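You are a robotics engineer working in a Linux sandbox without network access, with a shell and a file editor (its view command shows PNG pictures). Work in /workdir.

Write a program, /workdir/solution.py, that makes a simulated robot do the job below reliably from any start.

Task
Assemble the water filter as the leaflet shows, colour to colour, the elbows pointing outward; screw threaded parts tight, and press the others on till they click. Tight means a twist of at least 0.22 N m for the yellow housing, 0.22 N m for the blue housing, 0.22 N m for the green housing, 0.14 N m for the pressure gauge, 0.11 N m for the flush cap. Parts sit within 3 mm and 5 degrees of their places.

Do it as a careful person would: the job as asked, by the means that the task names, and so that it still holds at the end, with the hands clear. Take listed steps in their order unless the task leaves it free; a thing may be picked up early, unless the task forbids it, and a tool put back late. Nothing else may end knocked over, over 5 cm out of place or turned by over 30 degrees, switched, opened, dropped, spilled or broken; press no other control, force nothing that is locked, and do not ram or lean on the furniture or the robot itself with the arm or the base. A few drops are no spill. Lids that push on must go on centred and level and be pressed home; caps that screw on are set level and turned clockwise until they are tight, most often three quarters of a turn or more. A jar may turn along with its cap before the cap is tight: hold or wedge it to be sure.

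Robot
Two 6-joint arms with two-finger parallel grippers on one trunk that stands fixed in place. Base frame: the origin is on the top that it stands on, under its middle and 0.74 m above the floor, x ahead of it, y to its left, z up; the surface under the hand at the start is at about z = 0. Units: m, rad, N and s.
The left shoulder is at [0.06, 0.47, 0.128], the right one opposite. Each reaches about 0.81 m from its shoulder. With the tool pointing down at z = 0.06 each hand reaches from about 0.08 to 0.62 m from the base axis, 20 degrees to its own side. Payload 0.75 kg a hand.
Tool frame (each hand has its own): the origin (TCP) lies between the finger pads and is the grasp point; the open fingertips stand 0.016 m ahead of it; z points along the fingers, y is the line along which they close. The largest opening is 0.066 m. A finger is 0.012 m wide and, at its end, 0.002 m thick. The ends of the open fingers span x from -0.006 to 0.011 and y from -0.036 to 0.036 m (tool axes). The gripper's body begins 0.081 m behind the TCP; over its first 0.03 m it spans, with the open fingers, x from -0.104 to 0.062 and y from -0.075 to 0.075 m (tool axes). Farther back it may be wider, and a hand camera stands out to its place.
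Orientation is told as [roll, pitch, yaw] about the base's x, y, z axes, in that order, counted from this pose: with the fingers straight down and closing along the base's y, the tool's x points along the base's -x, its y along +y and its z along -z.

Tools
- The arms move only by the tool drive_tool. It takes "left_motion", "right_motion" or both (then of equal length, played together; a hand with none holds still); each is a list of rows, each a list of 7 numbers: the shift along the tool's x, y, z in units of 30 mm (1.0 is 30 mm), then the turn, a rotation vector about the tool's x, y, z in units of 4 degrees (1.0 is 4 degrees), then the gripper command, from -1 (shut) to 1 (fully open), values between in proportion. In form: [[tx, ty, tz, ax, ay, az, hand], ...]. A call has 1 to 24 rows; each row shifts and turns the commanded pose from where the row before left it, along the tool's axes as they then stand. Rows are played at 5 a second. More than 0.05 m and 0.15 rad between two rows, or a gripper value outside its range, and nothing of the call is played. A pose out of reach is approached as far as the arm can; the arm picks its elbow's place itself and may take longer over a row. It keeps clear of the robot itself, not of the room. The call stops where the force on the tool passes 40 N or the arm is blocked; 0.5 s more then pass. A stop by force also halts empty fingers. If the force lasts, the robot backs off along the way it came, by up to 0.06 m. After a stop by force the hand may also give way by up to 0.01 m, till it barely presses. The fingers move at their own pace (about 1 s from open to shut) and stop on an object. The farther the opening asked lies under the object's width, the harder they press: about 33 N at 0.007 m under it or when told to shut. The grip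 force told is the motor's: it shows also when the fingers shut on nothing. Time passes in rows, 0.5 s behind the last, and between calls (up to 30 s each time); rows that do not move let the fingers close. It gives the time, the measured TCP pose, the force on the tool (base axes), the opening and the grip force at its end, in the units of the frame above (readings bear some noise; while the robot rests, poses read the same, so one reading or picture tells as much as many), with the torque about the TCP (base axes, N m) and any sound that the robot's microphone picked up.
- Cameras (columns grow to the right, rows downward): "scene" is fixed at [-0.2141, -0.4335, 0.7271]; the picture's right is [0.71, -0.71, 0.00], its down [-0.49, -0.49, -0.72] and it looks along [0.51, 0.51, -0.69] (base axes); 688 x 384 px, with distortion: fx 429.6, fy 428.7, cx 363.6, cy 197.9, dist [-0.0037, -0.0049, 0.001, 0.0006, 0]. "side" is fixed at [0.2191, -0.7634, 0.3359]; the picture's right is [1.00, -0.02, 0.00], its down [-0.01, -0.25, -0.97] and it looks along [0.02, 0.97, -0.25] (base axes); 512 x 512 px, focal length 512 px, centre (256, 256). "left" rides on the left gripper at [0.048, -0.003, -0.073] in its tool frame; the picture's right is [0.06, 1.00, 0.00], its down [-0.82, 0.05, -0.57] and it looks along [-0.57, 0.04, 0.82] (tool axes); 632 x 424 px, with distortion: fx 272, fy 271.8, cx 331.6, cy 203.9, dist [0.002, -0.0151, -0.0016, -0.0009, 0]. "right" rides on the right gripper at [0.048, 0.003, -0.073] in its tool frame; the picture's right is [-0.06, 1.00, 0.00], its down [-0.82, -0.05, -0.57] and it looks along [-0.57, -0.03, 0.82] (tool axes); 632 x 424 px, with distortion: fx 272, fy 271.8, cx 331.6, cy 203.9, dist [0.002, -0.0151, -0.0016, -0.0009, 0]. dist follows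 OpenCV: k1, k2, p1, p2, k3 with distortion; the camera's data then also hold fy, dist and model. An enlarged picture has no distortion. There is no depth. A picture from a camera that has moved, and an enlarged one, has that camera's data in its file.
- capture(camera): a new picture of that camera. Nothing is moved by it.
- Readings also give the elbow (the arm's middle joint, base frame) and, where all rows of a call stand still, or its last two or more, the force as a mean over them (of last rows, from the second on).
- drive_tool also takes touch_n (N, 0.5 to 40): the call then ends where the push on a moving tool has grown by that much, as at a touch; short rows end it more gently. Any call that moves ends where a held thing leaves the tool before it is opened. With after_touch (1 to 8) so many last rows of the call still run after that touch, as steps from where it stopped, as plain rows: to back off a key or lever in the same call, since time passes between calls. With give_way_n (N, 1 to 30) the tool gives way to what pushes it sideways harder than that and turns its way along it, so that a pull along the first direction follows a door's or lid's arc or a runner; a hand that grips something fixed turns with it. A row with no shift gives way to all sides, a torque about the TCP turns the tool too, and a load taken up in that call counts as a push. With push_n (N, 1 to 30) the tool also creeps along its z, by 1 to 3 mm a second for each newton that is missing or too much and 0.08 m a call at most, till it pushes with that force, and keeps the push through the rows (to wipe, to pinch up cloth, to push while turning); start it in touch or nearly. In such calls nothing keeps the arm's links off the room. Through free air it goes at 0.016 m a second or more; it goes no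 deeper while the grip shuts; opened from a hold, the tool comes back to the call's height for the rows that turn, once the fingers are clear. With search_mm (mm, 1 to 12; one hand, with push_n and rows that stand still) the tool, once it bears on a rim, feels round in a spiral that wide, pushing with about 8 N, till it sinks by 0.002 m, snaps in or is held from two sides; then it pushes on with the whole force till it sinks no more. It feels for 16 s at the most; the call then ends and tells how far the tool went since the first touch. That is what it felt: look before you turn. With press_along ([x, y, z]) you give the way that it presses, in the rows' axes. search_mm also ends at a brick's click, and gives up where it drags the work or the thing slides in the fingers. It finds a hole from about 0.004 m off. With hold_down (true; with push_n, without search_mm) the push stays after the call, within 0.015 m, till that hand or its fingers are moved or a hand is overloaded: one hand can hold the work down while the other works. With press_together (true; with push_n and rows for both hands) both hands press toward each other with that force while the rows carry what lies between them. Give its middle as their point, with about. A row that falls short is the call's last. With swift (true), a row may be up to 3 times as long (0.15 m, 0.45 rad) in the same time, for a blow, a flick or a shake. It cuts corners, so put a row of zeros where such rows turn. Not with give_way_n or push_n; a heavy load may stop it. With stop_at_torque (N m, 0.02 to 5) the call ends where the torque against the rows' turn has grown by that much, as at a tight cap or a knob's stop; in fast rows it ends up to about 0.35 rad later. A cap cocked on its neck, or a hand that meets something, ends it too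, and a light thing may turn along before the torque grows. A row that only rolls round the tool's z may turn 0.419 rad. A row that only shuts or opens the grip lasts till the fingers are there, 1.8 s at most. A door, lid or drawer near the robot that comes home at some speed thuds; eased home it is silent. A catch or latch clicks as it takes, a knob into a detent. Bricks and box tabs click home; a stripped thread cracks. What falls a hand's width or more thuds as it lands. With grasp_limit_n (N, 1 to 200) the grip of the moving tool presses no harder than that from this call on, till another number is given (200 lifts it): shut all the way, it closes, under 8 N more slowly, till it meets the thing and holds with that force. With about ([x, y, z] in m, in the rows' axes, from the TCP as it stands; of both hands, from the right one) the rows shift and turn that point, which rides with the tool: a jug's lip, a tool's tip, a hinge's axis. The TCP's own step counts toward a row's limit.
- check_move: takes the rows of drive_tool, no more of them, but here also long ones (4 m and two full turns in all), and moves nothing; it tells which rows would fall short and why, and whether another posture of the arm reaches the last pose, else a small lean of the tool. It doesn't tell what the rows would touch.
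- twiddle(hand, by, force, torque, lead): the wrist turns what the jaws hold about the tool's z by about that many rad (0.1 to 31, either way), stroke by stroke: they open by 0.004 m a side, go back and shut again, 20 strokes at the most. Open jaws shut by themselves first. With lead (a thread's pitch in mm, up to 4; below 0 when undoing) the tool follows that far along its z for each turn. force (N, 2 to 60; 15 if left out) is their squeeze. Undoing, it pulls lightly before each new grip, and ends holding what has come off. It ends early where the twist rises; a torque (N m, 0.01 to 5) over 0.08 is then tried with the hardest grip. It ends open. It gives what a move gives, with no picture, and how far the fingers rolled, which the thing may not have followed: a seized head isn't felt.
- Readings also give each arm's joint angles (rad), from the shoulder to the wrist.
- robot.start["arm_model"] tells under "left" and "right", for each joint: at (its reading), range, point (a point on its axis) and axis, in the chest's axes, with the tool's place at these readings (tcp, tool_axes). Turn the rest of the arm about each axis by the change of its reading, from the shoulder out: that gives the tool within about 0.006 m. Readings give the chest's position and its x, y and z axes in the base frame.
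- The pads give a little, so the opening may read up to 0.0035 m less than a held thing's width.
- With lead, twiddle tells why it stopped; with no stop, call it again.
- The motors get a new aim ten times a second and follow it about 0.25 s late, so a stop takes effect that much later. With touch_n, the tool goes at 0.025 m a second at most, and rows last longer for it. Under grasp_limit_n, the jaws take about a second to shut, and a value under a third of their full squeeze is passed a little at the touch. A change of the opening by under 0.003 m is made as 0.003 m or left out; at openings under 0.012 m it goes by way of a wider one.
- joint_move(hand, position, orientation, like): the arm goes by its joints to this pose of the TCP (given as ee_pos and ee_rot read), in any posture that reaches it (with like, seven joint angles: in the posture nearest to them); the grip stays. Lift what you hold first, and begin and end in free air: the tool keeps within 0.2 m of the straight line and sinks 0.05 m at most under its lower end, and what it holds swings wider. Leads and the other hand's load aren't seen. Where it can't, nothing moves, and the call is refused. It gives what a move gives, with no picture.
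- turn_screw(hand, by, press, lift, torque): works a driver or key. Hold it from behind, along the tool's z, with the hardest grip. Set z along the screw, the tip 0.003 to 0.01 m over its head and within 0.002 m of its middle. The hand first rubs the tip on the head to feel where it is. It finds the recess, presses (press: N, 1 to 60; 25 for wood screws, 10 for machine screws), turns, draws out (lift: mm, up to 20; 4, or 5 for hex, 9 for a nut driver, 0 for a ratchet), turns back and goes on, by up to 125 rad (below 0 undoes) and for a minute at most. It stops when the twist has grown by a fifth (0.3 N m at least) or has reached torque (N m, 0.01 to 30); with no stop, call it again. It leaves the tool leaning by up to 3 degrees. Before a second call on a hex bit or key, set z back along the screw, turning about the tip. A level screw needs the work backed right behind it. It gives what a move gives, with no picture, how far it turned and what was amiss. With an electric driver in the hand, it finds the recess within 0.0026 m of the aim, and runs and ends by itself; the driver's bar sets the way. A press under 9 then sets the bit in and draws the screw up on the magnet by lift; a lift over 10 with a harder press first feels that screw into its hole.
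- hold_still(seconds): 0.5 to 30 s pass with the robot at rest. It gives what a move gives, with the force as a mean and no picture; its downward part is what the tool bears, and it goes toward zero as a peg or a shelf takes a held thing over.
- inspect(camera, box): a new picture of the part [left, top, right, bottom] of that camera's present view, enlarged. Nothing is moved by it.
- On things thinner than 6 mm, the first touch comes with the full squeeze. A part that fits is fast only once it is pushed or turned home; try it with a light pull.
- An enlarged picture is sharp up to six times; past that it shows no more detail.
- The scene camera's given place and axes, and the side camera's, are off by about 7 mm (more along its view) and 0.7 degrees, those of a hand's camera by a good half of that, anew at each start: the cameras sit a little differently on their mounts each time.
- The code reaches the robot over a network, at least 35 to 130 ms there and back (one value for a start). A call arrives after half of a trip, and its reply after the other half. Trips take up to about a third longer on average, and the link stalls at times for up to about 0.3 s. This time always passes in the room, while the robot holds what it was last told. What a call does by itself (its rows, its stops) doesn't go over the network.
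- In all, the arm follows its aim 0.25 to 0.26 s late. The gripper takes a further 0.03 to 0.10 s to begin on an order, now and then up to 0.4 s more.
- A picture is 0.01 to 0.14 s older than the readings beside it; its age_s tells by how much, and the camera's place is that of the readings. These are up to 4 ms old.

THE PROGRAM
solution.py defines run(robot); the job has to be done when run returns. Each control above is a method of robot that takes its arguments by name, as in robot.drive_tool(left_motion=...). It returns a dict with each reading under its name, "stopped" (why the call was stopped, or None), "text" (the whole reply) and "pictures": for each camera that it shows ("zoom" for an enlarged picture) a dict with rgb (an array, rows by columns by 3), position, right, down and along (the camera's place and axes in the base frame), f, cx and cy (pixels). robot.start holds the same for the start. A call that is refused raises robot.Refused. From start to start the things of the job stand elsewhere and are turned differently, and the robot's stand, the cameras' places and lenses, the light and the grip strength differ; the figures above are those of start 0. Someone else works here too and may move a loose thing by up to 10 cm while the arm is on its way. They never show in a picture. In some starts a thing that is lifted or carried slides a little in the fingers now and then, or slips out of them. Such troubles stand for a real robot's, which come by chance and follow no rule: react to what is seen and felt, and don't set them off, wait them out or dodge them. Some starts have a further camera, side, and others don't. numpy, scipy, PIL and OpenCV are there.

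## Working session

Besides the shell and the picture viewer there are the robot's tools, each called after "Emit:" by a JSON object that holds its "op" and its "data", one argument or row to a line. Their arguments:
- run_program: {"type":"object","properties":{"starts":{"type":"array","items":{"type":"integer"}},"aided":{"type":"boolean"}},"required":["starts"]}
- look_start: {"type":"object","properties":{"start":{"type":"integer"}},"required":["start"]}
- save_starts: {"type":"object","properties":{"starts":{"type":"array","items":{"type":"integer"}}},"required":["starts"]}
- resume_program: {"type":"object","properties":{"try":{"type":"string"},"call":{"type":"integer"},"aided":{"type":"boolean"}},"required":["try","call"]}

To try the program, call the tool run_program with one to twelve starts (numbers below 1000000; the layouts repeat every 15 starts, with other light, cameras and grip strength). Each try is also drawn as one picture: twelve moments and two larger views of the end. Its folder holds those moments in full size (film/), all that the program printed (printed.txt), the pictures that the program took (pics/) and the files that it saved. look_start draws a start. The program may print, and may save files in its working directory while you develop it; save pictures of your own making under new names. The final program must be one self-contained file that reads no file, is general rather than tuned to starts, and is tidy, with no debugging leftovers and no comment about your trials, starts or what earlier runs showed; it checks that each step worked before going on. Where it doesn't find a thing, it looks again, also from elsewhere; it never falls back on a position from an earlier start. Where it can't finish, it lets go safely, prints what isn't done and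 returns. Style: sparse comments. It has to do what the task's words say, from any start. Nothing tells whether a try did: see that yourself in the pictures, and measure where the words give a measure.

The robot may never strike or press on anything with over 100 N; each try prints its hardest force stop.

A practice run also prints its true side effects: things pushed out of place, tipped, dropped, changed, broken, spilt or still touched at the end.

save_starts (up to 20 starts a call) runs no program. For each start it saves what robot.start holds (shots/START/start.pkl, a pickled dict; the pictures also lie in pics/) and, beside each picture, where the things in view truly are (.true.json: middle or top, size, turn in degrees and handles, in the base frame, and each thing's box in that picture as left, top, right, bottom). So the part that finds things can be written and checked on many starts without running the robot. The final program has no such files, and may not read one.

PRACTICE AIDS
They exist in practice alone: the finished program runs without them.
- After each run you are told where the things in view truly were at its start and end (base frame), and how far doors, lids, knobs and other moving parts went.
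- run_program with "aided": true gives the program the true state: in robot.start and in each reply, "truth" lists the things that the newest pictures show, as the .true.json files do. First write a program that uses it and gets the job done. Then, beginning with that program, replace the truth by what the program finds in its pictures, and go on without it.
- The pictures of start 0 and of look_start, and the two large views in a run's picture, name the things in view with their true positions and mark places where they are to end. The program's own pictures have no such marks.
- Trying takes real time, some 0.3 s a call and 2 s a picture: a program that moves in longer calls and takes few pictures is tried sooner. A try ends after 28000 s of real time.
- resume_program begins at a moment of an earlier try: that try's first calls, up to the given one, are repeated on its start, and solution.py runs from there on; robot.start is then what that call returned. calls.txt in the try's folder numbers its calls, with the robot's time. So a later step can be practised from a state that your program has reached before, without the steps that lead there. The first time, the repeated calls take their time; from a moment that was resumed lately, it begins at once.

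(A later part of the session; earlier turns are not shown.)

```bash
cd /workdir; cat src/50_space.py src/55_survey.py src/60_bench.py
```

```text
def hide_fingers(view, arm):
    for finger in finger_points(arm.opening):
        for section in (0, 4, 8):
            view.hide(arm.tool(finger[section:section + 8]))


def solid(pose, low, high, radius=0.0):
    """A box between two corners, swollen sideways by a radius."""
    return pose @ Pose(np.add(low, high) / 2), np.subtract(high, low) / 2, radius


def post(pose, radius, low, high):
    return solid(pose, (0, 0, low), (0, 0, high), radius)


PALM = np.concatenate([lattice((-0.02, 0, 0.02), np.linspace(-0.076, 0.076, 15), [-0.081]),
                       lattice((-0.02, 0.02), (-0.076, -0.055, 0.055, 0.076), [-0.098]),
                       lattice((-0.035, 0.035), np.linspace(-0.035, 0.035, 5), [-0.094]),
                       lattice((0.04, 0.062), np.linspace(-0.02, 0.02, 4), (-0.074, -0.097)),
                       lattice(np.linspace(-0.117, -0.045, 7), (-0.026, -0.009, 0.009, 0.026), [-0.102]),
                       lattice([-0.12], (-0.026, 0, 0.026), (-0.125, -0.15)), circles(0.04, (-0.12, -0.15, -0.18, -0.21), 10)])


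def hand_points(opening):
    """The hand's surface in the tool's frame; the last eight points are the fingertips."""
    sections = np.array([finger.reshape(4, 4, 3) for finger in finger_points(opening)]).transpose(1, 0, 2, 3).reshape(4, 8, 3)
    edges = [np.linspace(sections[i], sections[i - 1], 3, endpoint=False).reshape(-1, 3) for i in (3, 2, 1)]
    return np.concatenate([PALM, *edges, sections[0]])


class Space:
    """Obstacles. Fingertips may come close to the first few, which things stand on."""

    def __init__(self, floors, others):
        frames, self.halves, self.radii = zip(*floors, *others)
        self.axes = np.concatenate([f.R for f in frames], 1)
        self.origins = np.concatenate([f.p @ f.R for f in frames])
        self.floors = len(floors)

    def gaps(self, points):
        x, y, z = (np.abs(points @ self.axes - self.origins).reshape(len(points), -1, 3) - self.halves).transpose(2, 0, 1)
        side = np.hypot(np.maximum(x, 0), np.maximum(y, 0)) + np.minimum(np.maximum(x, y), 0) - self.radii
        return np.hypot(np.maximum(side, 0), np.maximum(z, 0)) + np.minimum(np.maximum(side, z), 0)

    def clearance(self, tool, points):
        gaps = self.gaps(tool(points))
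        gaps[-24:, :self.floors] += 0.012
        return gaps.min()

    def route(self, arm, goal, points):
        """Joint places to a pose by the lowest way that is clear."""
        def toward_home(pose, distance):
            return pose.moved(distance * unit(arm.chain.shoulder * [0, 1, 0] + 0.2 * X - pose.p * [1, 1, 0]))

        start, best = arm.tool, (-1, None)
        ends = [self.clearance(pose, points) for pose in (start, goal)]
        for slant, level, back in lattice((0, 0.06), (0, 0.12, 0.17, 0.21, 0.25, 0.29, 0.33), (0, 0.08)):
            above = [toward_home(Pose((*end.p[:2], level), end.R), slant) for end in (start, goal)]
            first, last = [arm.within_reach(pose, pose.p) if level > end.p[2] else end for pose, end in zip(above, (start, goal))]
            if first is None or last is None:
                continue
            stops = [arm.joints_for(first), arm.joints_for(last)]
            if back:
                stops.insert(1, arm.joints_for(toward_home(arm.tool_at(np.mean(stops, 0)), back)))
            way = arm.line(first) if level > start.p[2] else []
            way += [q for a, b in zip([(way or [arm.q])[-1]] + stops[1:], stops[1:]) for q in arm.swing(a, b)]
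            way += arm.line(goal, start=last) if level > goal.p[2] else []
            if min(arm.chain.slack(q) for q in way) < min(-0.09, arm.chain.slack(arm.q) - 0.03):
                continue
            poses = [arm.tool_at(q) for q in way]
            wanted = [min(0.022, *(gap + 0.25 * norm((pose.p - end.p)[:2]) - 0.002 for gap, end in zip(ends, (start, goal)))) for pose in poses]
            spare = min(self.clearance(pose, points) - gap for pose, gap in zip(poses, wanted))
            if spare >= 0:
                return way
            best = max(best, (spare, way), key=first_item)
        if best[0] < -0.012:
            raise Unreachable('no clear way')
        return best[1]


class Survey:
    """Several views laid over each other on level planes, where a part shows as its cross-section."""
    CELL = 0.002
    XS, YS = np.arange(-0.11, 0.76, CELL), np.arange(-0.56, 0.62, CELL)
    GRID = lattice(XS, YS, [0]).reshape(len(XS), len(YS), 3)

    def __init__(self, views):
        self.views = views

    def footprint(self, boxes, margin=0.0):
        cells = np.zeros(self.GRID.shape[:2], bool)
        for box in boxes:
            cells |= Space([], [box]).gaps(self.GRID.reshape(-1, 3) + Z * box[0].p[2]).reshape(cells.shape) < margin
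        return cells

    def plane(self, colour, height):
        total, weights = 0, 1.0
        for view in self.views:
            corner = self.GRID[0, 0] + Z * height - view.pose.p
            H = view.pose.R.T @ np.array([Y * self.CELL, X * self.CELL, corner]).T
            H[:2] = view.focal[:, None] * H[:2] + view.centre[:, None] * H[2]
            layers = np.dstack([view.classes[colour], 255 * (1 - view.hidden)])
            seen = cv2.warpPerspective(layers, H, self.GRID.shape[1::-1], flags=cv2.WARP_INVERSE_MAP | cv2.INTER_LINEAR)
            x, y = self.XS[:, None] - view.pose.p[0], self.YS - view.pose.p[1]
            ahead = x * view.pose.R[0, 2] + y * view.pose.R[1, 2] + corner[2] * view.pose.R[2, 2] > 0
            weight = ahead * (seen[..., 1] > 250) / (x ** 2 + y ** 2 + corner[2] ** 2) ** 2
            total, weights = total + weight * seen[..., 0], weights + weight
        return np.float32(total / weights / 255)

    def matches(self, colour, heights, inside, span, yaws, cells):
        """The places and turns that fit a body's cross-sections, best first, with their scores."""
        planes = [self.plane(colour, height) for height in heights]
        steps = np.arange(-int(span / self.CELL) - 6, int(span / self.CELL) + 7) * self.CELL
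        patch = lattice(steps, steps, [0]).reshape(len(steps), -1, 3)
        score, best_yaw, found = np.zeros(cells.shape, np.float32), np.zeros(cells.shape), []
        for yaw in yaws:
            cores = np.uint8([inside(patch @ turn(Z * yaw) + Z * height) for height in heights])
            gaps = np.array([cv2.distanceTransform(1 - core, cv2.DIST_L2, 3) for core in cores])
            rims = (gaps > 1.5) & (gaps < 5)
            kernels = np.float32(cores / cores.sum() - rims / rims.sum())
            match = sum(cv2.filter2D(plane, -1, kernel) for plane, kernel in zip(planes, kernels))
            better = cells & (match > score)
            score[better], best_yaw[better] = match[better], yaw
        for _ in range(3):
            cell = np.unravel_index(score.argmax(), score.shape)
            found.append((float(score[cell]), Pose(self.GRID[cell], turn(Z * best_yaw[cell]))))
            cv2.circle(score, (int(cell[1]), int(cell[0])), int(span / self.CELL), 0, -1)
        return found

    def places(self, shape, rest, floor, cells):
        """Where a part may be resting in a given way."""
        def inside(points):
            local = rest.inv(points - Z * floor)
            return shape.contains(local) & ~(face_down & shape.contains(local - Z * 0.005))

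        face_down = shape is GAUGE and rest.tilt > 3
        level = rest(shape.middle)[2] - 0.002 * face_down if rest.tilt else shape.level
        levels = level * (np.linspace(0.2, 1.8, 6) if shape is RING and rest.tilt else np.ones(1))
        span = max(shape.span, shape.height / 2 * np.sin(rest.tilt))
        found = self.matches(shape.colour, floor + levels, inside, span, shape.turns(rest, np.pi / 18), cells)
        return [(score, pose.moved(Z * floor), rest) for score, pose in found]


class Bench:
    """What is known of the work place, and the looking that keeps it so."""
    SIGHT = unit(np.array([0, -0.3, 1]))
    BEARINGS = [(0, 0.2, 0.26), (1.3, 0.1, 0.2), (0.6, 0.55, 0.18), (0, 0, 0.17), (-0.6, 0.55, 0.18), (-1.3, 0.1, 0.2), (-0.5, -0.2, 0.24)]
    SIGHTS = [(0.12, 0.12, 0, 0), (0.3, 0.2, 0, -0.2), (0.36, 0.02, 0, 0.1), (0.5, 0.14, 0, 0.1), (0.6, 0.05, 0.5, 0.5), (0.48, 0.36, 0, 0),
              (0.36, 0.3, 1.2, 0), (0.26, 0.38, 0, -0.2), (0.12, 0.3, 0, -0.2), (-0.02, 0.26, 0, -0.1), (0.2, 0.25, -1.2, 0)]
    SURROUNDINGS = [solid(Pose(Y * y), (-1, -0.2, 0), (1, 0.2, 0.2)) for y in (-0.77, 0.82)]

    def __init__(self, robot, names):
        self.robot = robot
        self.arms = [Arm(robot, side) for side in SIDES]
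        for arm, partner in zip(self.arms, self.arms[::-1]):
            arm.partner = partner
        self.calibration = Calibration(self.arms)
        self.parts, self.leaflet, self.rack = [Part(name) for name in names], None, None
        self.rounds, self.surveyed, self.mishaps = -1, False, []

    @property
    def manifold(self):
        return self.calibration.manifold

    def body(self):
        """The mast and the arms' feet, with most of the margin that the robot keeps to them."""
        feet = [post(Pose(arm.chain.shoulder * [1, 1, 0]), radius, 0, top) for arm in self.arms for radius, top in ((0.098, 0.078), (0.058, 0.135))]
        feet += [solid(Pose(arm.chain.shoulder * [1, 1, 0]), (-0.22, -0.07, 0), (0, 0.07, 0.078)) for arm in self.arms]
        return [post(Pose(X * 0.012, turn(-Y * 0.3)), 0.02, 0, 0.8), post(Pose(), 0.04, 0, 0.07), *feet]

    def deck(self):
        return solid(self.manifold, (-0.098, -0.152, 0), (0.046, 0.152, DECK))

    def shelf(self):
        return solid(self.rack, (-0.135, -0.026, 0), (0.135, 0.026, RACK))

    def space(self, without=(), more=()):
        floors = [solid(Pose(), (-1, -1, -0.1), (1, 1, 0))]
        others = [*self.body(), *more]
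        if not self.surveyed:
            others.append(solid(Pose(), (-1, -1, 0), (1, 1, 0.135)))
        if self.manifold:
            floors.append(self.deck())
            floors += [post(self.manifold @ Pose((*place, DECK)), 0.022, 0, NECK) for place in NECKS.values()]
            floors += [post(self.manifold @ Pose((*place, DECK)), 0.004, 0, 0.013) for place in PORTS.values()]
        if self.rack:
            floors.append(self.shelf())
        if self.leaflet:
            others.append(solid(self.leaflet @ Pose(R=turn(Y * np.pi / 6)), (0, -0.22, 0), (0.15, 0.22, 0.3)))
        for part in self.parts:
            if part.pose and part not in without:
                (floors if part.seat or part.shape is RING else others).extend(part.solids)
        return Space(floors, others)

    def on_rack(self, pose):
        return bool(self.rack) and pose.tilt < 0.2 and (np.abs(self.rack.inv(pose.p) - Z * RACK) < (0.14, 0.03, 0.012)).all()

    def travel(self, arm, goal, without=(), load=np.zeros((0, 3))):
        for attempt in range(4):
            near = norm(goal.p - arm.tool.p) < 0.012 and norm(goal.R - arm.tool.R) < 0.1
            way = arm.line(goal) if near else self.space(without).route(arm, goal, np.r_[load, hand_points(max(arm.width, arm.opening))])
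            if not arm.follow(way) and attempt or norm(goal.p - arm.tool.p) < 0.004:
                break
        if norm(goal.p - arm.tool.p) > 0.008:
            arm.start_over()
            raise Unreachable('the hand does not get there')

    def park(self, arm):
        home = Pose(arm.chain.shoulder + [0.24, 0.02 * arm.sign, 0.17], DOWN)
        if norm(home.p - arm.tool.p) > 0.03:
            self.travel(arm, home)

    def use(self, arm):
        self.park(arm.partner)

    def viewpoint(self, arm, target, yaw, lean, height):
        """A pose at about that height from which the hand's camera sees the target; yaw counts from the arm's direction."""
        R, space = tool_axes(bearing(target - arm.chain.shoulder) + yaw, lean), self.space(more=self.SURROUNDINGS)
        for raised in height + np.arange(0, 0.2, 0.02):
            sight = R @ arm.mount.R @ self.SIGHT
            camera = R @ arm.mount.p
            pose = arm.within_reach(Pose(target + sight * (raised + camera[2] - target[2]) / sight[2] - camera, R), target)
            if pose and arm.chain.stretch(arm.joints_for(pose)) > 0.11 and space.clearance(pose, hand_points(MAX_OPEN)) > 0.025:
                return pose
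        raise Unreachable('no room for the camera')

    def picture(self, arm, subject=None):
        """The fingers are masked, except where they serve as the backdrop of a coloured part between them."""
        view = View(self.robot.capture(camera=arm.side)['pictures'][arm.side], arm.white)
        view.pose = arm.tool @ arm.mount
        if not subject or subject.shape.colour in ('black', 'grey', 'plain'):
            hide_fingers(view, arm)
        return view

    def calibrate(self, arm, view, guess):
        balance_on_deck(view, guess)
        fit = Fit(view, lambda eye: DISCS, guess, [0.01] * 3 + [0.05] * 3, (10, 5, 2, 2), view.pose.p)
        if fit.count < 90 or fit.share < 0.5:
            return False
        arm.white, camera = view.white, fit.pose.inv @ view.pose
        self.calibration.add(arm, camera, fit.information)
        view.pose = self.manifold @ camera
        return True

    def look(self, arm, target, yaw, lean, height):
        """A picture of a place; None where the hand can't get in front of it."""
        try:
            self.travel(arm, self.viewpoint(arm, np.array(target), yaw * arm.sign, lean, height))
        except Unreachable:
            return None
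        return self.picture(arm)

    def overviews(self):
        for name in ('scene', 'side'):
            if name in self.robot.start['pictures']:
                yield View(self.robot.capture(camera=name)['pictures'][name])
        for arm in self.arms:
            for x, y in ((0.28, 0.03), (0.16, 0.1), (0.42, 0.1), (0.3, 0.22)):
                yield self.look(arm, (x, y * arm.sign, DECK), 0, 0, 0.27)
            self.park(arm)

    def start_up(self):
        if self.rounds >= 0:
            return
        for arm in self.arms:
            self.park(arm)
        found = next(filter(None, map(search_manifold, filter(None, self.overviews()))), None)
        if not found:
            raise Trouble('the manifold was not found')
        self.calibration.manifold = Pose(found.p * [1, 1, 0], turn(Z * bearing(found.R[:, 0])))
        for arm in self.arms:
            self.use(arm)
            known = 0
            for yaw, lean, height in self.BEARINGS * 2:
                view = known < len(self.BEARINGS) and self.look(arm, self.manifold((-0.03, 0.04 * arm.sign, DECK)), yaw, lean, height)
                guess = view and (self.manifold if known >= 2 else search_manifold(view))
                known += bool(guess) and self.calibrate(arm, view, guess)
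            if known < 4:
                raise Trouble(f'the {arm.side} camera does not make out the manifold')

    def survey(self):
        """Looks over the whole table with both hands and finds the loose parts anew."""
        for arm in self.arms:
            self.park(arm)
        self.rounds += 1
        views, self.surveyed = [], False
        for arm in self.arms:
            self.use(arm)
            arm.fix = np.zeros(6)
            for x, y, yaw, lean in self.SIGHTS:
                views.append(self.look(arm, (x, y * arm.sign, 0.03), yaw + 0.3 * np.sin(2.2 * self.rounds), lean, 0.25))
        survey = Survey([view for view in views if view])
        self.follow_manifold(survey)
        table = np.pad(~survey.footprint([*self.body(), self.deck()], 0.004)[12:-12, 12:-12], 12)
        self.find_leaflet(survey, table)
        if self.leaflet:
            table &= ~survey.footprint([solid(self.leaflet, (0, -0.215, 0), (0.3, 0.215, 0))], 0.004)
        self.find_standing(survey, table)
        self.surveyed = True
        for part, places in [(part, self.find_stray(part, survey, table)) for part in self.parts if not part.pose]:
            best = (0.33, None)
            for _, spot, rest in places:
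                if best[0] < (0.65 if part.shape is RING else 0.54):
                    best = max(best, self.study(part, spot, rest), key=first_item)
            part.pose = best[1]

    def follow_manifold(self, survey):
        """Finds the manifold anew and, if it has moved, takes the parts on it along."""
        def white(points):
            gaps = Space([], [self.deck(), *(post(self.manifold @ Pose((*place, 0)), 0.034, 0, DECK) for place in NECKS.values())])
            inside = gaps.gaps(self.manifold(points.reshape(-1, 3) - Z * 0.01)) < 0
            return (inside.sum(1) == 1).reshape(points.shape[:2])

        near = np.linalg.norm((survey.GRID - self.manifold.p)[..., :2], axis=-1) < 0.13
        rough = survey.matches('plain', [DECK], white, 0.19, bearing(self.manifold.R[:, 0]) + np.arange(-0.8, 0.81, 0.04), near)[0][1]
        trials = [[Fit(view, lambda eye: DISCS, guess, [0.006, 0.006, 1e-4, 1e-4, 1e-4, 0.04]) for view in survey.views]
                  for guess in (self.manifold, rough.moved(Z * self.manifold.p[2]))]
        fits = [fit for fit in max(trials, key=lambda fits: sum(fit.count for fit in fits)) if fit.count > 60 and fit.share > 0.3]
        shift = np.median([fit.pose.minus(self.manifold) for fit in fits], 0) if len(fits) > 2 else np.zeros(6)
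        log('manifold', shift * 1000, len(fits), rough.minus(self.manifold) * 1000)
        if norm(shift[:2]) + 0.12 * abs(shift[5]) > 0.0025:
            moved = self.manifold.nudged(shift) @ self.manifold.inv
            self.calibration.manifold = moved @ self.manifold
            for part in self.parts:
                if part.on_manifold:
                    part.pose = moved @ part.pose

    def find_leaflet(self, survey, table):
        if not self.leaflet:
            score, foot = survey.matches('plain', [0.002], lambda points: (np.abs(points - X * 0.03) < (0.03, 0.21, 1)).all(-1), 0.23,
                                         np.arange(-0.6, 0.61, 0.03), table & (survey.GRID[..., 0] > self.manifold.p[0]))[0]
            log('leaflet', score, foot.p, bearing(foot.R[:, 0]))
            self.leaflet = foot if score > 0.25 else None

    def find_standing(self, survey, table):
        """Finds the parts as they were laid out; later on, forgets those that have left their places."""
        cells = table.copy()
        for part in self.parts:
            if part.seat or self.rounds and not part.pose:
                continue
            shape, known = part.shape, part.pose
            near = np.linalg.norm((survey.GRID - known.p)[..., :2], axis=-1) < 0.007 if known else cells
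            score, pose, _ = survey.places(shape, Pose(), part.floor if known else RACK * (shape is RING), near)[0]
            log('found', part.name, score, pose.p * 1000)
            needed = 0.27 if shape is RING else 0.68 if shape.period > np.pi and not known else 0.45
            if score > needed and (known or pose).tilt < 0.1:
                part.pose = known or pose
            elif part.on_manifold and shape is not RING:
                spot = Pose((*part.middle[:2], part.floor))
                score, pose = self.study(part, spot, spot.inv @ known)
                part.pose = pose if score > 0.33 else None
            else:
                part.pose = None
            part.threaded = part.threaded and bool(part.pose) and norm(part.pose.p - known.p) < 0.006
            if part.pose:
                cells &= ~survey.footprint(part.solids, 0.004)
        rings = np.array([part.pose.p for part in self.parts if part.shape is RING and part.pose and not part.seat])
        if not self.rounds and len(rings) > 1:
            middle = rings.mean(0)
            self.rack = Pose(middle * [1, 1, 0], turn(Z * bearing(np.linalg.svd(rings - middle)[2][0])))

    def find_stray(self, part, survey, table):
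        """A part's likeliest places, in any posture, on the table, the rack, the manifold and the housings; it is put at the first."""
        shape = part.shape
        others = [other for other in self.parts if other.pose and (not other.seat or other.shape.colour == shape.colour and other.shape.height >= shape.height)]
        free = ~survey.footprint([box for other in others if shape is not RING or other.shape.colour == 'black' for box in other.solids], 0.002)
        free &= ~survey.footprint(self.body(), 0.003 + shape.radius)
        tops = [self.deck(), *([self.shelf()] if self.rack else []), *(p.solids[0] for p in self.parts if p.seat and p.shape.height > 0.12)]
        built = [box for other in self.parts if other.seat and other.shape is not RING for box in other.solids]
        floors = [(0, table)]
        for frame, half, radius in tops:
            floor = frame.p[2] + half[2]
            taken = survey.footprint([box for box in built if box[0].p[2] > floor], 0.6 * shape.radius)
            floors.append((floor, survey.footprint([(frame, half, radius)]) & ~taken))
        if shape is RING:
            floors.append((RACK, table))
        elif shape.height > 0.05:
            floors.append((DECK + 0.012, survey.footprint([post(self.manifold @ Pose((*place, 0)), 0.012, 0, 0) for place in NECKS.values()])))
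        found = [place for floor, cells in floors for rest in shape.rests for place in survey.places(shape, rest, floor, cells & free)]
        places = []
        for score, spot, rest in sorted(found, key=first_item, reverse=True):
            if score > (0.22 if shape is RING else 0.3) and all(norm(other.p - spot.p) > 0.02 for _, other, _ in places):
                log('stray', part.name, score, spot.p * 1000)
                places.append((score, spot, rest))
                part.pose = part.pose or spot @ rest
        return places[:7]

    def study(self, part, spot, likely):
        """Makes out from close by how a part rests at a spot; gives how well that fits, and the pose."""
        shape, arm = part.shape, min(self.arms, key=lambda arm: norm(arm.chain.shoulder - spot.p))
        part.pose = spot @ likely
        self.use(arm)
        sights = ((0, 0.5), (1.4, 0.45), (2.4, 0.2), (0, -0.2), (-1.4, 0.45))
        views = [view for view in (self.look(arm, part.middle, yaw, lean, spot.p[2] + 0.07 + shape.height / 2) for yaw, lean in sights) if view]
        if len(views) < 2:
            return 0, None
        spread = [0.005, 0.005, 0.005, 0.2, 0.2, 1e-4] if shape is RING else [0.005, 0.005, 0.004 if part.on_manifold else 0.001, 1e-4, 1e-4, 0.25]
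        trials = []
        for _ in range(2):
            guesses = [spot @ Pose(R=turn(Z * yaw)) @ rest for rest in shape.rests for yaw in shape.turns(rest, np.pi / 6)]
            trials += [[Fit(view, shape, guess, spread, (10, 5, 2), guess(shape.middle)) for view in views] for guess in guesses]
            fits = sorted(max(trials, key=lambda fits: sum(fit.count * fit.share for fit in fits)), key=lambda fit: -fit.count * fit.share)
            spot = Pose((*fits[0].pose(shape.middle)[:2], spot.p[2]), turn(Z * bearing(fits[0].pose.R[:, 2])))
        log('study', [(f.count, round(f.share, 2)) for f in fits], fits and fits[0].pose(shape.middle) * 1000, fits and np.degrees(fits[0].pose.tilt), tr(part.name))
        dump('study%d' % SPY.n, views)
        witness = fits[len(fits) // 2 if shape is RING else 1]
        return witness.share * (witness.count >= 25), fits[0].pose
```

```bash
cd /workdir; cat src/70_plan.py
```

```text
class Seat:
    """Where a part ends. entry: how far above that its foot meets the pin; passing: what it has to get over first."""

    def __init__(self, label, name, place, entry, height=0.0, yaw=0.0, twist=0.0, passing=0.0, base=None):
        self.label, self.name, self.entry, self.twist, self.base = label, name, entry, twist, base
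        self.local, self.passing = Pose((*place, DECK + height), turn(Z * yaw)), max(passing, entry)
        self.part = None


def leaflet_steps():
    housings = [Seat(c + ' housing', c + ' housing', p, 0.008, 0.004, twist=0.22, passing=0.096) for c, p in NECKS.items()]
    return [*(Seat(f'seal ring on the {c} neck', 'seal ring', p, 0.012) for c, p in NECKS.items()),
            *(Seat(c + ' cartridge', c + ' cartridge', p, 0.018) for c, p in NECKS.items()),
            *housings,
            *(Seat('vent cap on the ' + h.name, 'vent cap', h.local.p[:2], 0.01, 0.12, base=h) for h in housings),
            Seat('flush cap', 'flush cap', PORTS['grey'], 0.012, twist=0.11),
            Seat('pressure gauge', 'pressure gauge', PORTS['white'], 0.012, twist=0.14),
            Seat('tap grip', 'tap grip', PORTS['black'], 0.013),
            Seat('orange elbow', 'orange elbow', PORTS['orange'], 0.013, yaw=np.pi / 2),
            Seat('teal elbow', 'teal elbow', PORTS['teal'], 0.013, yaw=-np.pi / 2)]


class Leg:
    """One carry: the arm, its pose in the part's frame, and the part's pose at the end. width: across it, if not the usual."""

    def __init__(self, arm, hand, target, lean=0.0, final=False, width=0.0):
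        self.arm, self.hand, self.target, self.lean, self.final, self.width = arm, hand, target, lean, final, width


class Planner:
    """Chooses arm, grip and turn for a part, by way of a free spot on the table where one carry won't do."""
    LEANS = (0, 0.15, 0.3, 0.45, 0.6)
    YAWS = np.arange(24) * np.pi / 12

    def __init__(self, bench, part):
        self.bench, self.part, self.shape, self.space = bench, part, part.shape, bench.space([part])
        self.points, self.body, self.allowed = hand_points(self.shape.opening), Space([], bench.body()), {}
        self.least_gap = 0.002

    def cost(self, arm, tool, rise=0.03, points=None):
        q, points = arm.joints_for(tool), self.points if points is None else points
        if min(arm.chain.slack(q), arm.chain.slack(arm.joints_for(tool.moved(Z * rise)))) < 0:
            return np.inf
        forearm = np.linspace(*arm.chain.links(q + arm.offsets)[2][2:4], 8)
        gap = min(self.space.gaps(forearm).min() - 0.035, *(self.space.clearance(tool.moved(Z * up), points) for up in (0, 0.025, 0.06)))
        if gap < self.least_gap:
            return np.inf
        margin = self.body.clearance(tool, points)
        if margin < 0.028:
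            if q.tobytes() not in self.allowed:
                self.allowed[q.tobytes()] = arm.allows(tool)
            if not self.allowed[q.tobytes()]:
                return np.inf
        mishaps = sum(other is arm and norm(pose.p - tool.p) < 0.07 and norm(pose.R - tool.R) < 0.4 for other, pose in self.bench.mishaps)
        return 3 * mishaps + (max(0, 0.018 - gap) / 0.008) ** 2 + (max(0, 0.028 - margin) / 0.005) ** 2 + 0.1 * q[5] ** 2 + 0.6 * q[3] ** 2

    def grips(self, final):
        """Each way to hold the part: its offset, and the turns about the part that come to the same grip."""
        if self.shape is RING:
            return [(aside, self.YAWS) for aside in (0.0255, -0.0255)]
        if self.shape.period > np.pi:
            return [(0, [middle + off]) for middle in (np.pi, 0)[:2 - final] for off in (0, 0.3, -0.3)]
        return [(0, [0, np.pi] if self.shape.period else self.YAWS)]

    def best_turn(self, arm, pose, yaws, lean, aside):
        if self.shape is RING and self.bench.on_rack(pose):
            yaws = bearing(self.bench.rack.R[:, 1]) - bearing(pose.R[:, 0]) + np.array([0, np.pi])
        return min((self.cost(arm, pose @ self.shape.hand(yaw, lean, aside)), yaw) for yaw in yaws)

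    def stroke(self, arm, pose, lean):
        """The first yaw and the length of the longest clockwise turn that the hand can make on the part."""
        first = bearing(pose.p - arm.chain.shoulder) - bearing(pose.R[:, 0])
        best, run = (0, 0), 0
        for yaw in first + np.arange(-2.7, 2.71, 0.1):
            run = run + 1 if self.cost(arm, pose @ self.shape.hand(yaw, lean), 0.015) < 2.5 + 0.1 * (yaw - first) ** 2 else 0
            best = max(best, ((run - 1) * 0.1, yaw))
        return best[1], best[0]

    def leg(self, arm, lean, pose, target, aside, yaws, end):
        cost, yaw = self.best_turn(arm, pose, yaws, lean, aside)
        return cost, Leg(arm, self.shape.hand(yaw, lean, aside), target @ Pose(R=turn(Z * (end - yaw))), lean, True)

    def endings(self, seat):
        """Each way to hold the part at its seat, with its cost."""
        target = self.bench.manifold @ seat.local
        for arm in self.bench.arms:
            for lean in self.LEANS:
                for aside, yaws in self.grips(True):
                    if seat.twist:
                        yaw, length = self.stroke(arm, target, lean)
                        cost = 3 / length ** 2 if length > 0.7 else np.inf
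                    else:
                        cost, yaw = self.best_turn(arm, target.moved(Z * seat.entry * (self.shape is RING)), yaws, lean, aside)
                    if cost < np.inf:
                        yield cost + (lean / self.shape.ease) ** 2, arm, lean, target, aside, yaws, yaw

    def last_leg(self, endings, pose):
        best = (np.inf, None)
        for cost, arm, lean, *rest in endings:
            if cost < best[0]:
                more, leg = self.leg(arm, lean, pose, *rest)
                best = min(best, (cost + more, leg), key=first_item)
        return best

    def spots(self, arms):
        """Free places on the table, those that the arms reach best first."""
        grid = lattice(np.arange(0.1, 0.53, 0.02), np.arange(-0.36, 0.37, 0.02), [0.01])
        room = self.space.gaps(grid)[:, 1:].min(1) - max(self.shape.span, self.shape.height / 2 * self.part.fallen)
        far = sum(np.maximum(np.linalg.norm((grid - arm.chain.shoulder)[:, :2], axis=1) - 0.47, 0) for arm in arms)
        cost = far / 0.05 + np.maximum(0.065 - room, 0) / 0.015 + 2 * np.linalg.norm(grid - self.part.pose.p, axis=1)
        found = []
        for spot in grid[room > 0.025][np.argsort(cost[room > 0.025])] * [1, 1, 0]:
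            if len(found) < 5 and all(norm(spot - other) > 0.05 for other in found):
                found.append(spot)
        return found

    def level_grips(self, pose, leans, every=False):
        """Grips that close level across the part, as (cost, leg, the axis to tip it about); every: also those that can't tip it."""
        shape = self.shape
        holds, yaws = [shape.hold], self.YAWS[::2] if abs(pose.R[2, 2]) > 0.86 else [bearing(-pose.R[:, 2])]
        if every and shape.height > 0.05:
            holds.extend(np.arange(0.02, shape.height - 0.01, 0.022))
        elif every and abs(pose.R[2, 2]) < 0.2:
            yaws.append(yaws[0] + np.pi / 2)
        for yaw in yaws:
            hinge = np.cross(Z, heading(yaw))
            for hold in holds:
                across = (pose(shape.hull) - pose(Z * hold)) @ hinge
                pad, width = pose(Z * hold) + hinge * (across.min() + across.max()) / 2, np.ptp(across) + 0.001
                points = hand_points(snug(width))
                for lean, R in [(lean, R) for lean in leans for R in (tool_axes(yaw, lean), tool_axes(yaw + np.pi, -lean))]:
                    tool = Pose(pad, R) @ Pose(-PAD)
                    tool = tool.moved(Z * max(0, self.part.floor + 0.0015 - tool(points[-8:])[:, 2].min()))
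                    for arm in self.bench.arms:
                        cost = self.cost(arm, tool, points=points) + every * (4 * lean ** 2 + 30 * abs(hold - shape.height / 2))
                        yield cost, Leg(arm, pose.inv @ tool, None, width=width), hinge

    def resting_places(self, arm, hand, R):
        """Where the part can be put down with such axes, turned any way about the upright, with the costs."""
        rest = Pose(R=R) if R[2, 2] > 0.999 else self.shape.resting(R)
        for spot in self.spots([arm]):
            for yaw in self.YAWS:
                target = Pose(spot, turn(Z * yaw)) @ rest
                yield self.cost(arm, target @ hand), target

    def righting(self):
        """Tips a fallen part toward upright in the fingers, or first lays it where that can be done."""
        pose, best = self.part.pose, (np.inf, None)
        angle = np.pi / 2 if pose.tilt > 2.6 else pose.tilt
        leans = angle / 2 + np.array([0, -0.13, 0.13])
        for cost, leg, hinge in sorted(self.level_grips(pose, leans), key=first_item)[:8]:
            if cost < best[0]:
                more, leg.target = min(self.resting_places(leg.arm, leg.hand, turn(hinge * angle) @ pose.R), key=first_item, default=(np.inf, None))
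                best = min(best, (cost + more, leg), key=first_item)
        log('   tipping', best[0])
        if best[0] > 9:
            for cost, leg, _ in sorted(self.level_grips(pose, (0, 0.3, -0.3, 0.6, -0.6), True), key=first_item)[:3]:
                for more, target in sorted(self.resting_places(leg.arm, leg.hand, pose.R), key=first_item)[:50]:
                    if 4 + cost + more < best[0]:
                        after = min(grip[0] for grip in self.level_grips(target, leans[:1]))
                        best = min(best, (4 + cost + more + after, Leg(leg.arm, leg.hand, target, width=leg.width)), key=first_item)
        return best

    def freeing(self):
        """Takes a standing part out of a tight place by any grip at all."""
        cost, leg, _ = min(self.level_grips(self.part.pose, (*self.LEANS, 0.8), True), key=first_item)
        more, leg.target = min(self.resting_places(leg.arm, leg.hand, self.part.pose.R), key=first_item, default=(np.inf, None))
        return cost + more, leg

    def toward(self, seat):
        endings = sorted(self.endings(seat), key=first_item)
        if not endings:
            return np.inf, None
        if self.part.threaded:
            cost, arm, lean, target, _, _, yaw = endings[0]
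            self.part.pose = Pose(self.part.pose.p, target.R)
            return cost, Leg(arm, self.shape.hand(yaw, lean), target, lean, True)
        best = self.last_leg(endings, self.part.pose)
        log('   direct', best[0], [(round(e[0], 2), e[1].side, e[2]) for e in endings[:4]])
        if best[0] > endings[0][0] + 2:
            starts = [(self.best_turn(arm, self.part.pose, yaws, lean, aside), arm, lean, aside, yaws)
                      for arm in self.bench.arms for lean in (*self.LEANS, -0.4) for aside, yaws in self.grips(False)]
            starts = sorted(((cost + 4 * lean ** 2, yaw, arm, lean, *rest) for (cost, yaw), arm, lean, *rest in starts), key=first_item)
            for spot in self.spots([starts[0][2], endings[0][1]]):
                for pose in (Pose(spot, turn(Z * yaw)) for yaw in (self.YAWS[::3] if self.shape.period else [0])):
                    after = 2 + self.last_leg(endings[:6], pose)[0]
                    for cost, yaw, arm, lean, aside, yaws in starts:
                        if after + cost < best[0]:
                            more, end = self.best_turn(arm, pose, yaws, lean, aside)
                            leg = Leg(arm, self.shape.hand(yaw, lean, aside), pose @ Pose(R=turn(Z * (end - yaw))))
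                            best = min(best, (after + cost + more, leg), key=first_item)
        return best if best[0] < np.inf else self.freeing()

    def plan(self, seat):
        """The next carry. Where no grip is clear, the hand may brush the part's neighbours."""
        for self.least_gap in (0.002, -0.005):
            cost, leg = self.righting() if self.part.fallen else self.toward(seat)
            if cost < np.inf:
                log('   plan', cost, self.least_gap * 1000, leg.arm.side, leg.lean, leg.width * 1000, leg.target.p * 1000, np.degrees(leg.target.tilt))
                return leg
        raise Trouble('no hand gets a grip on it')
```

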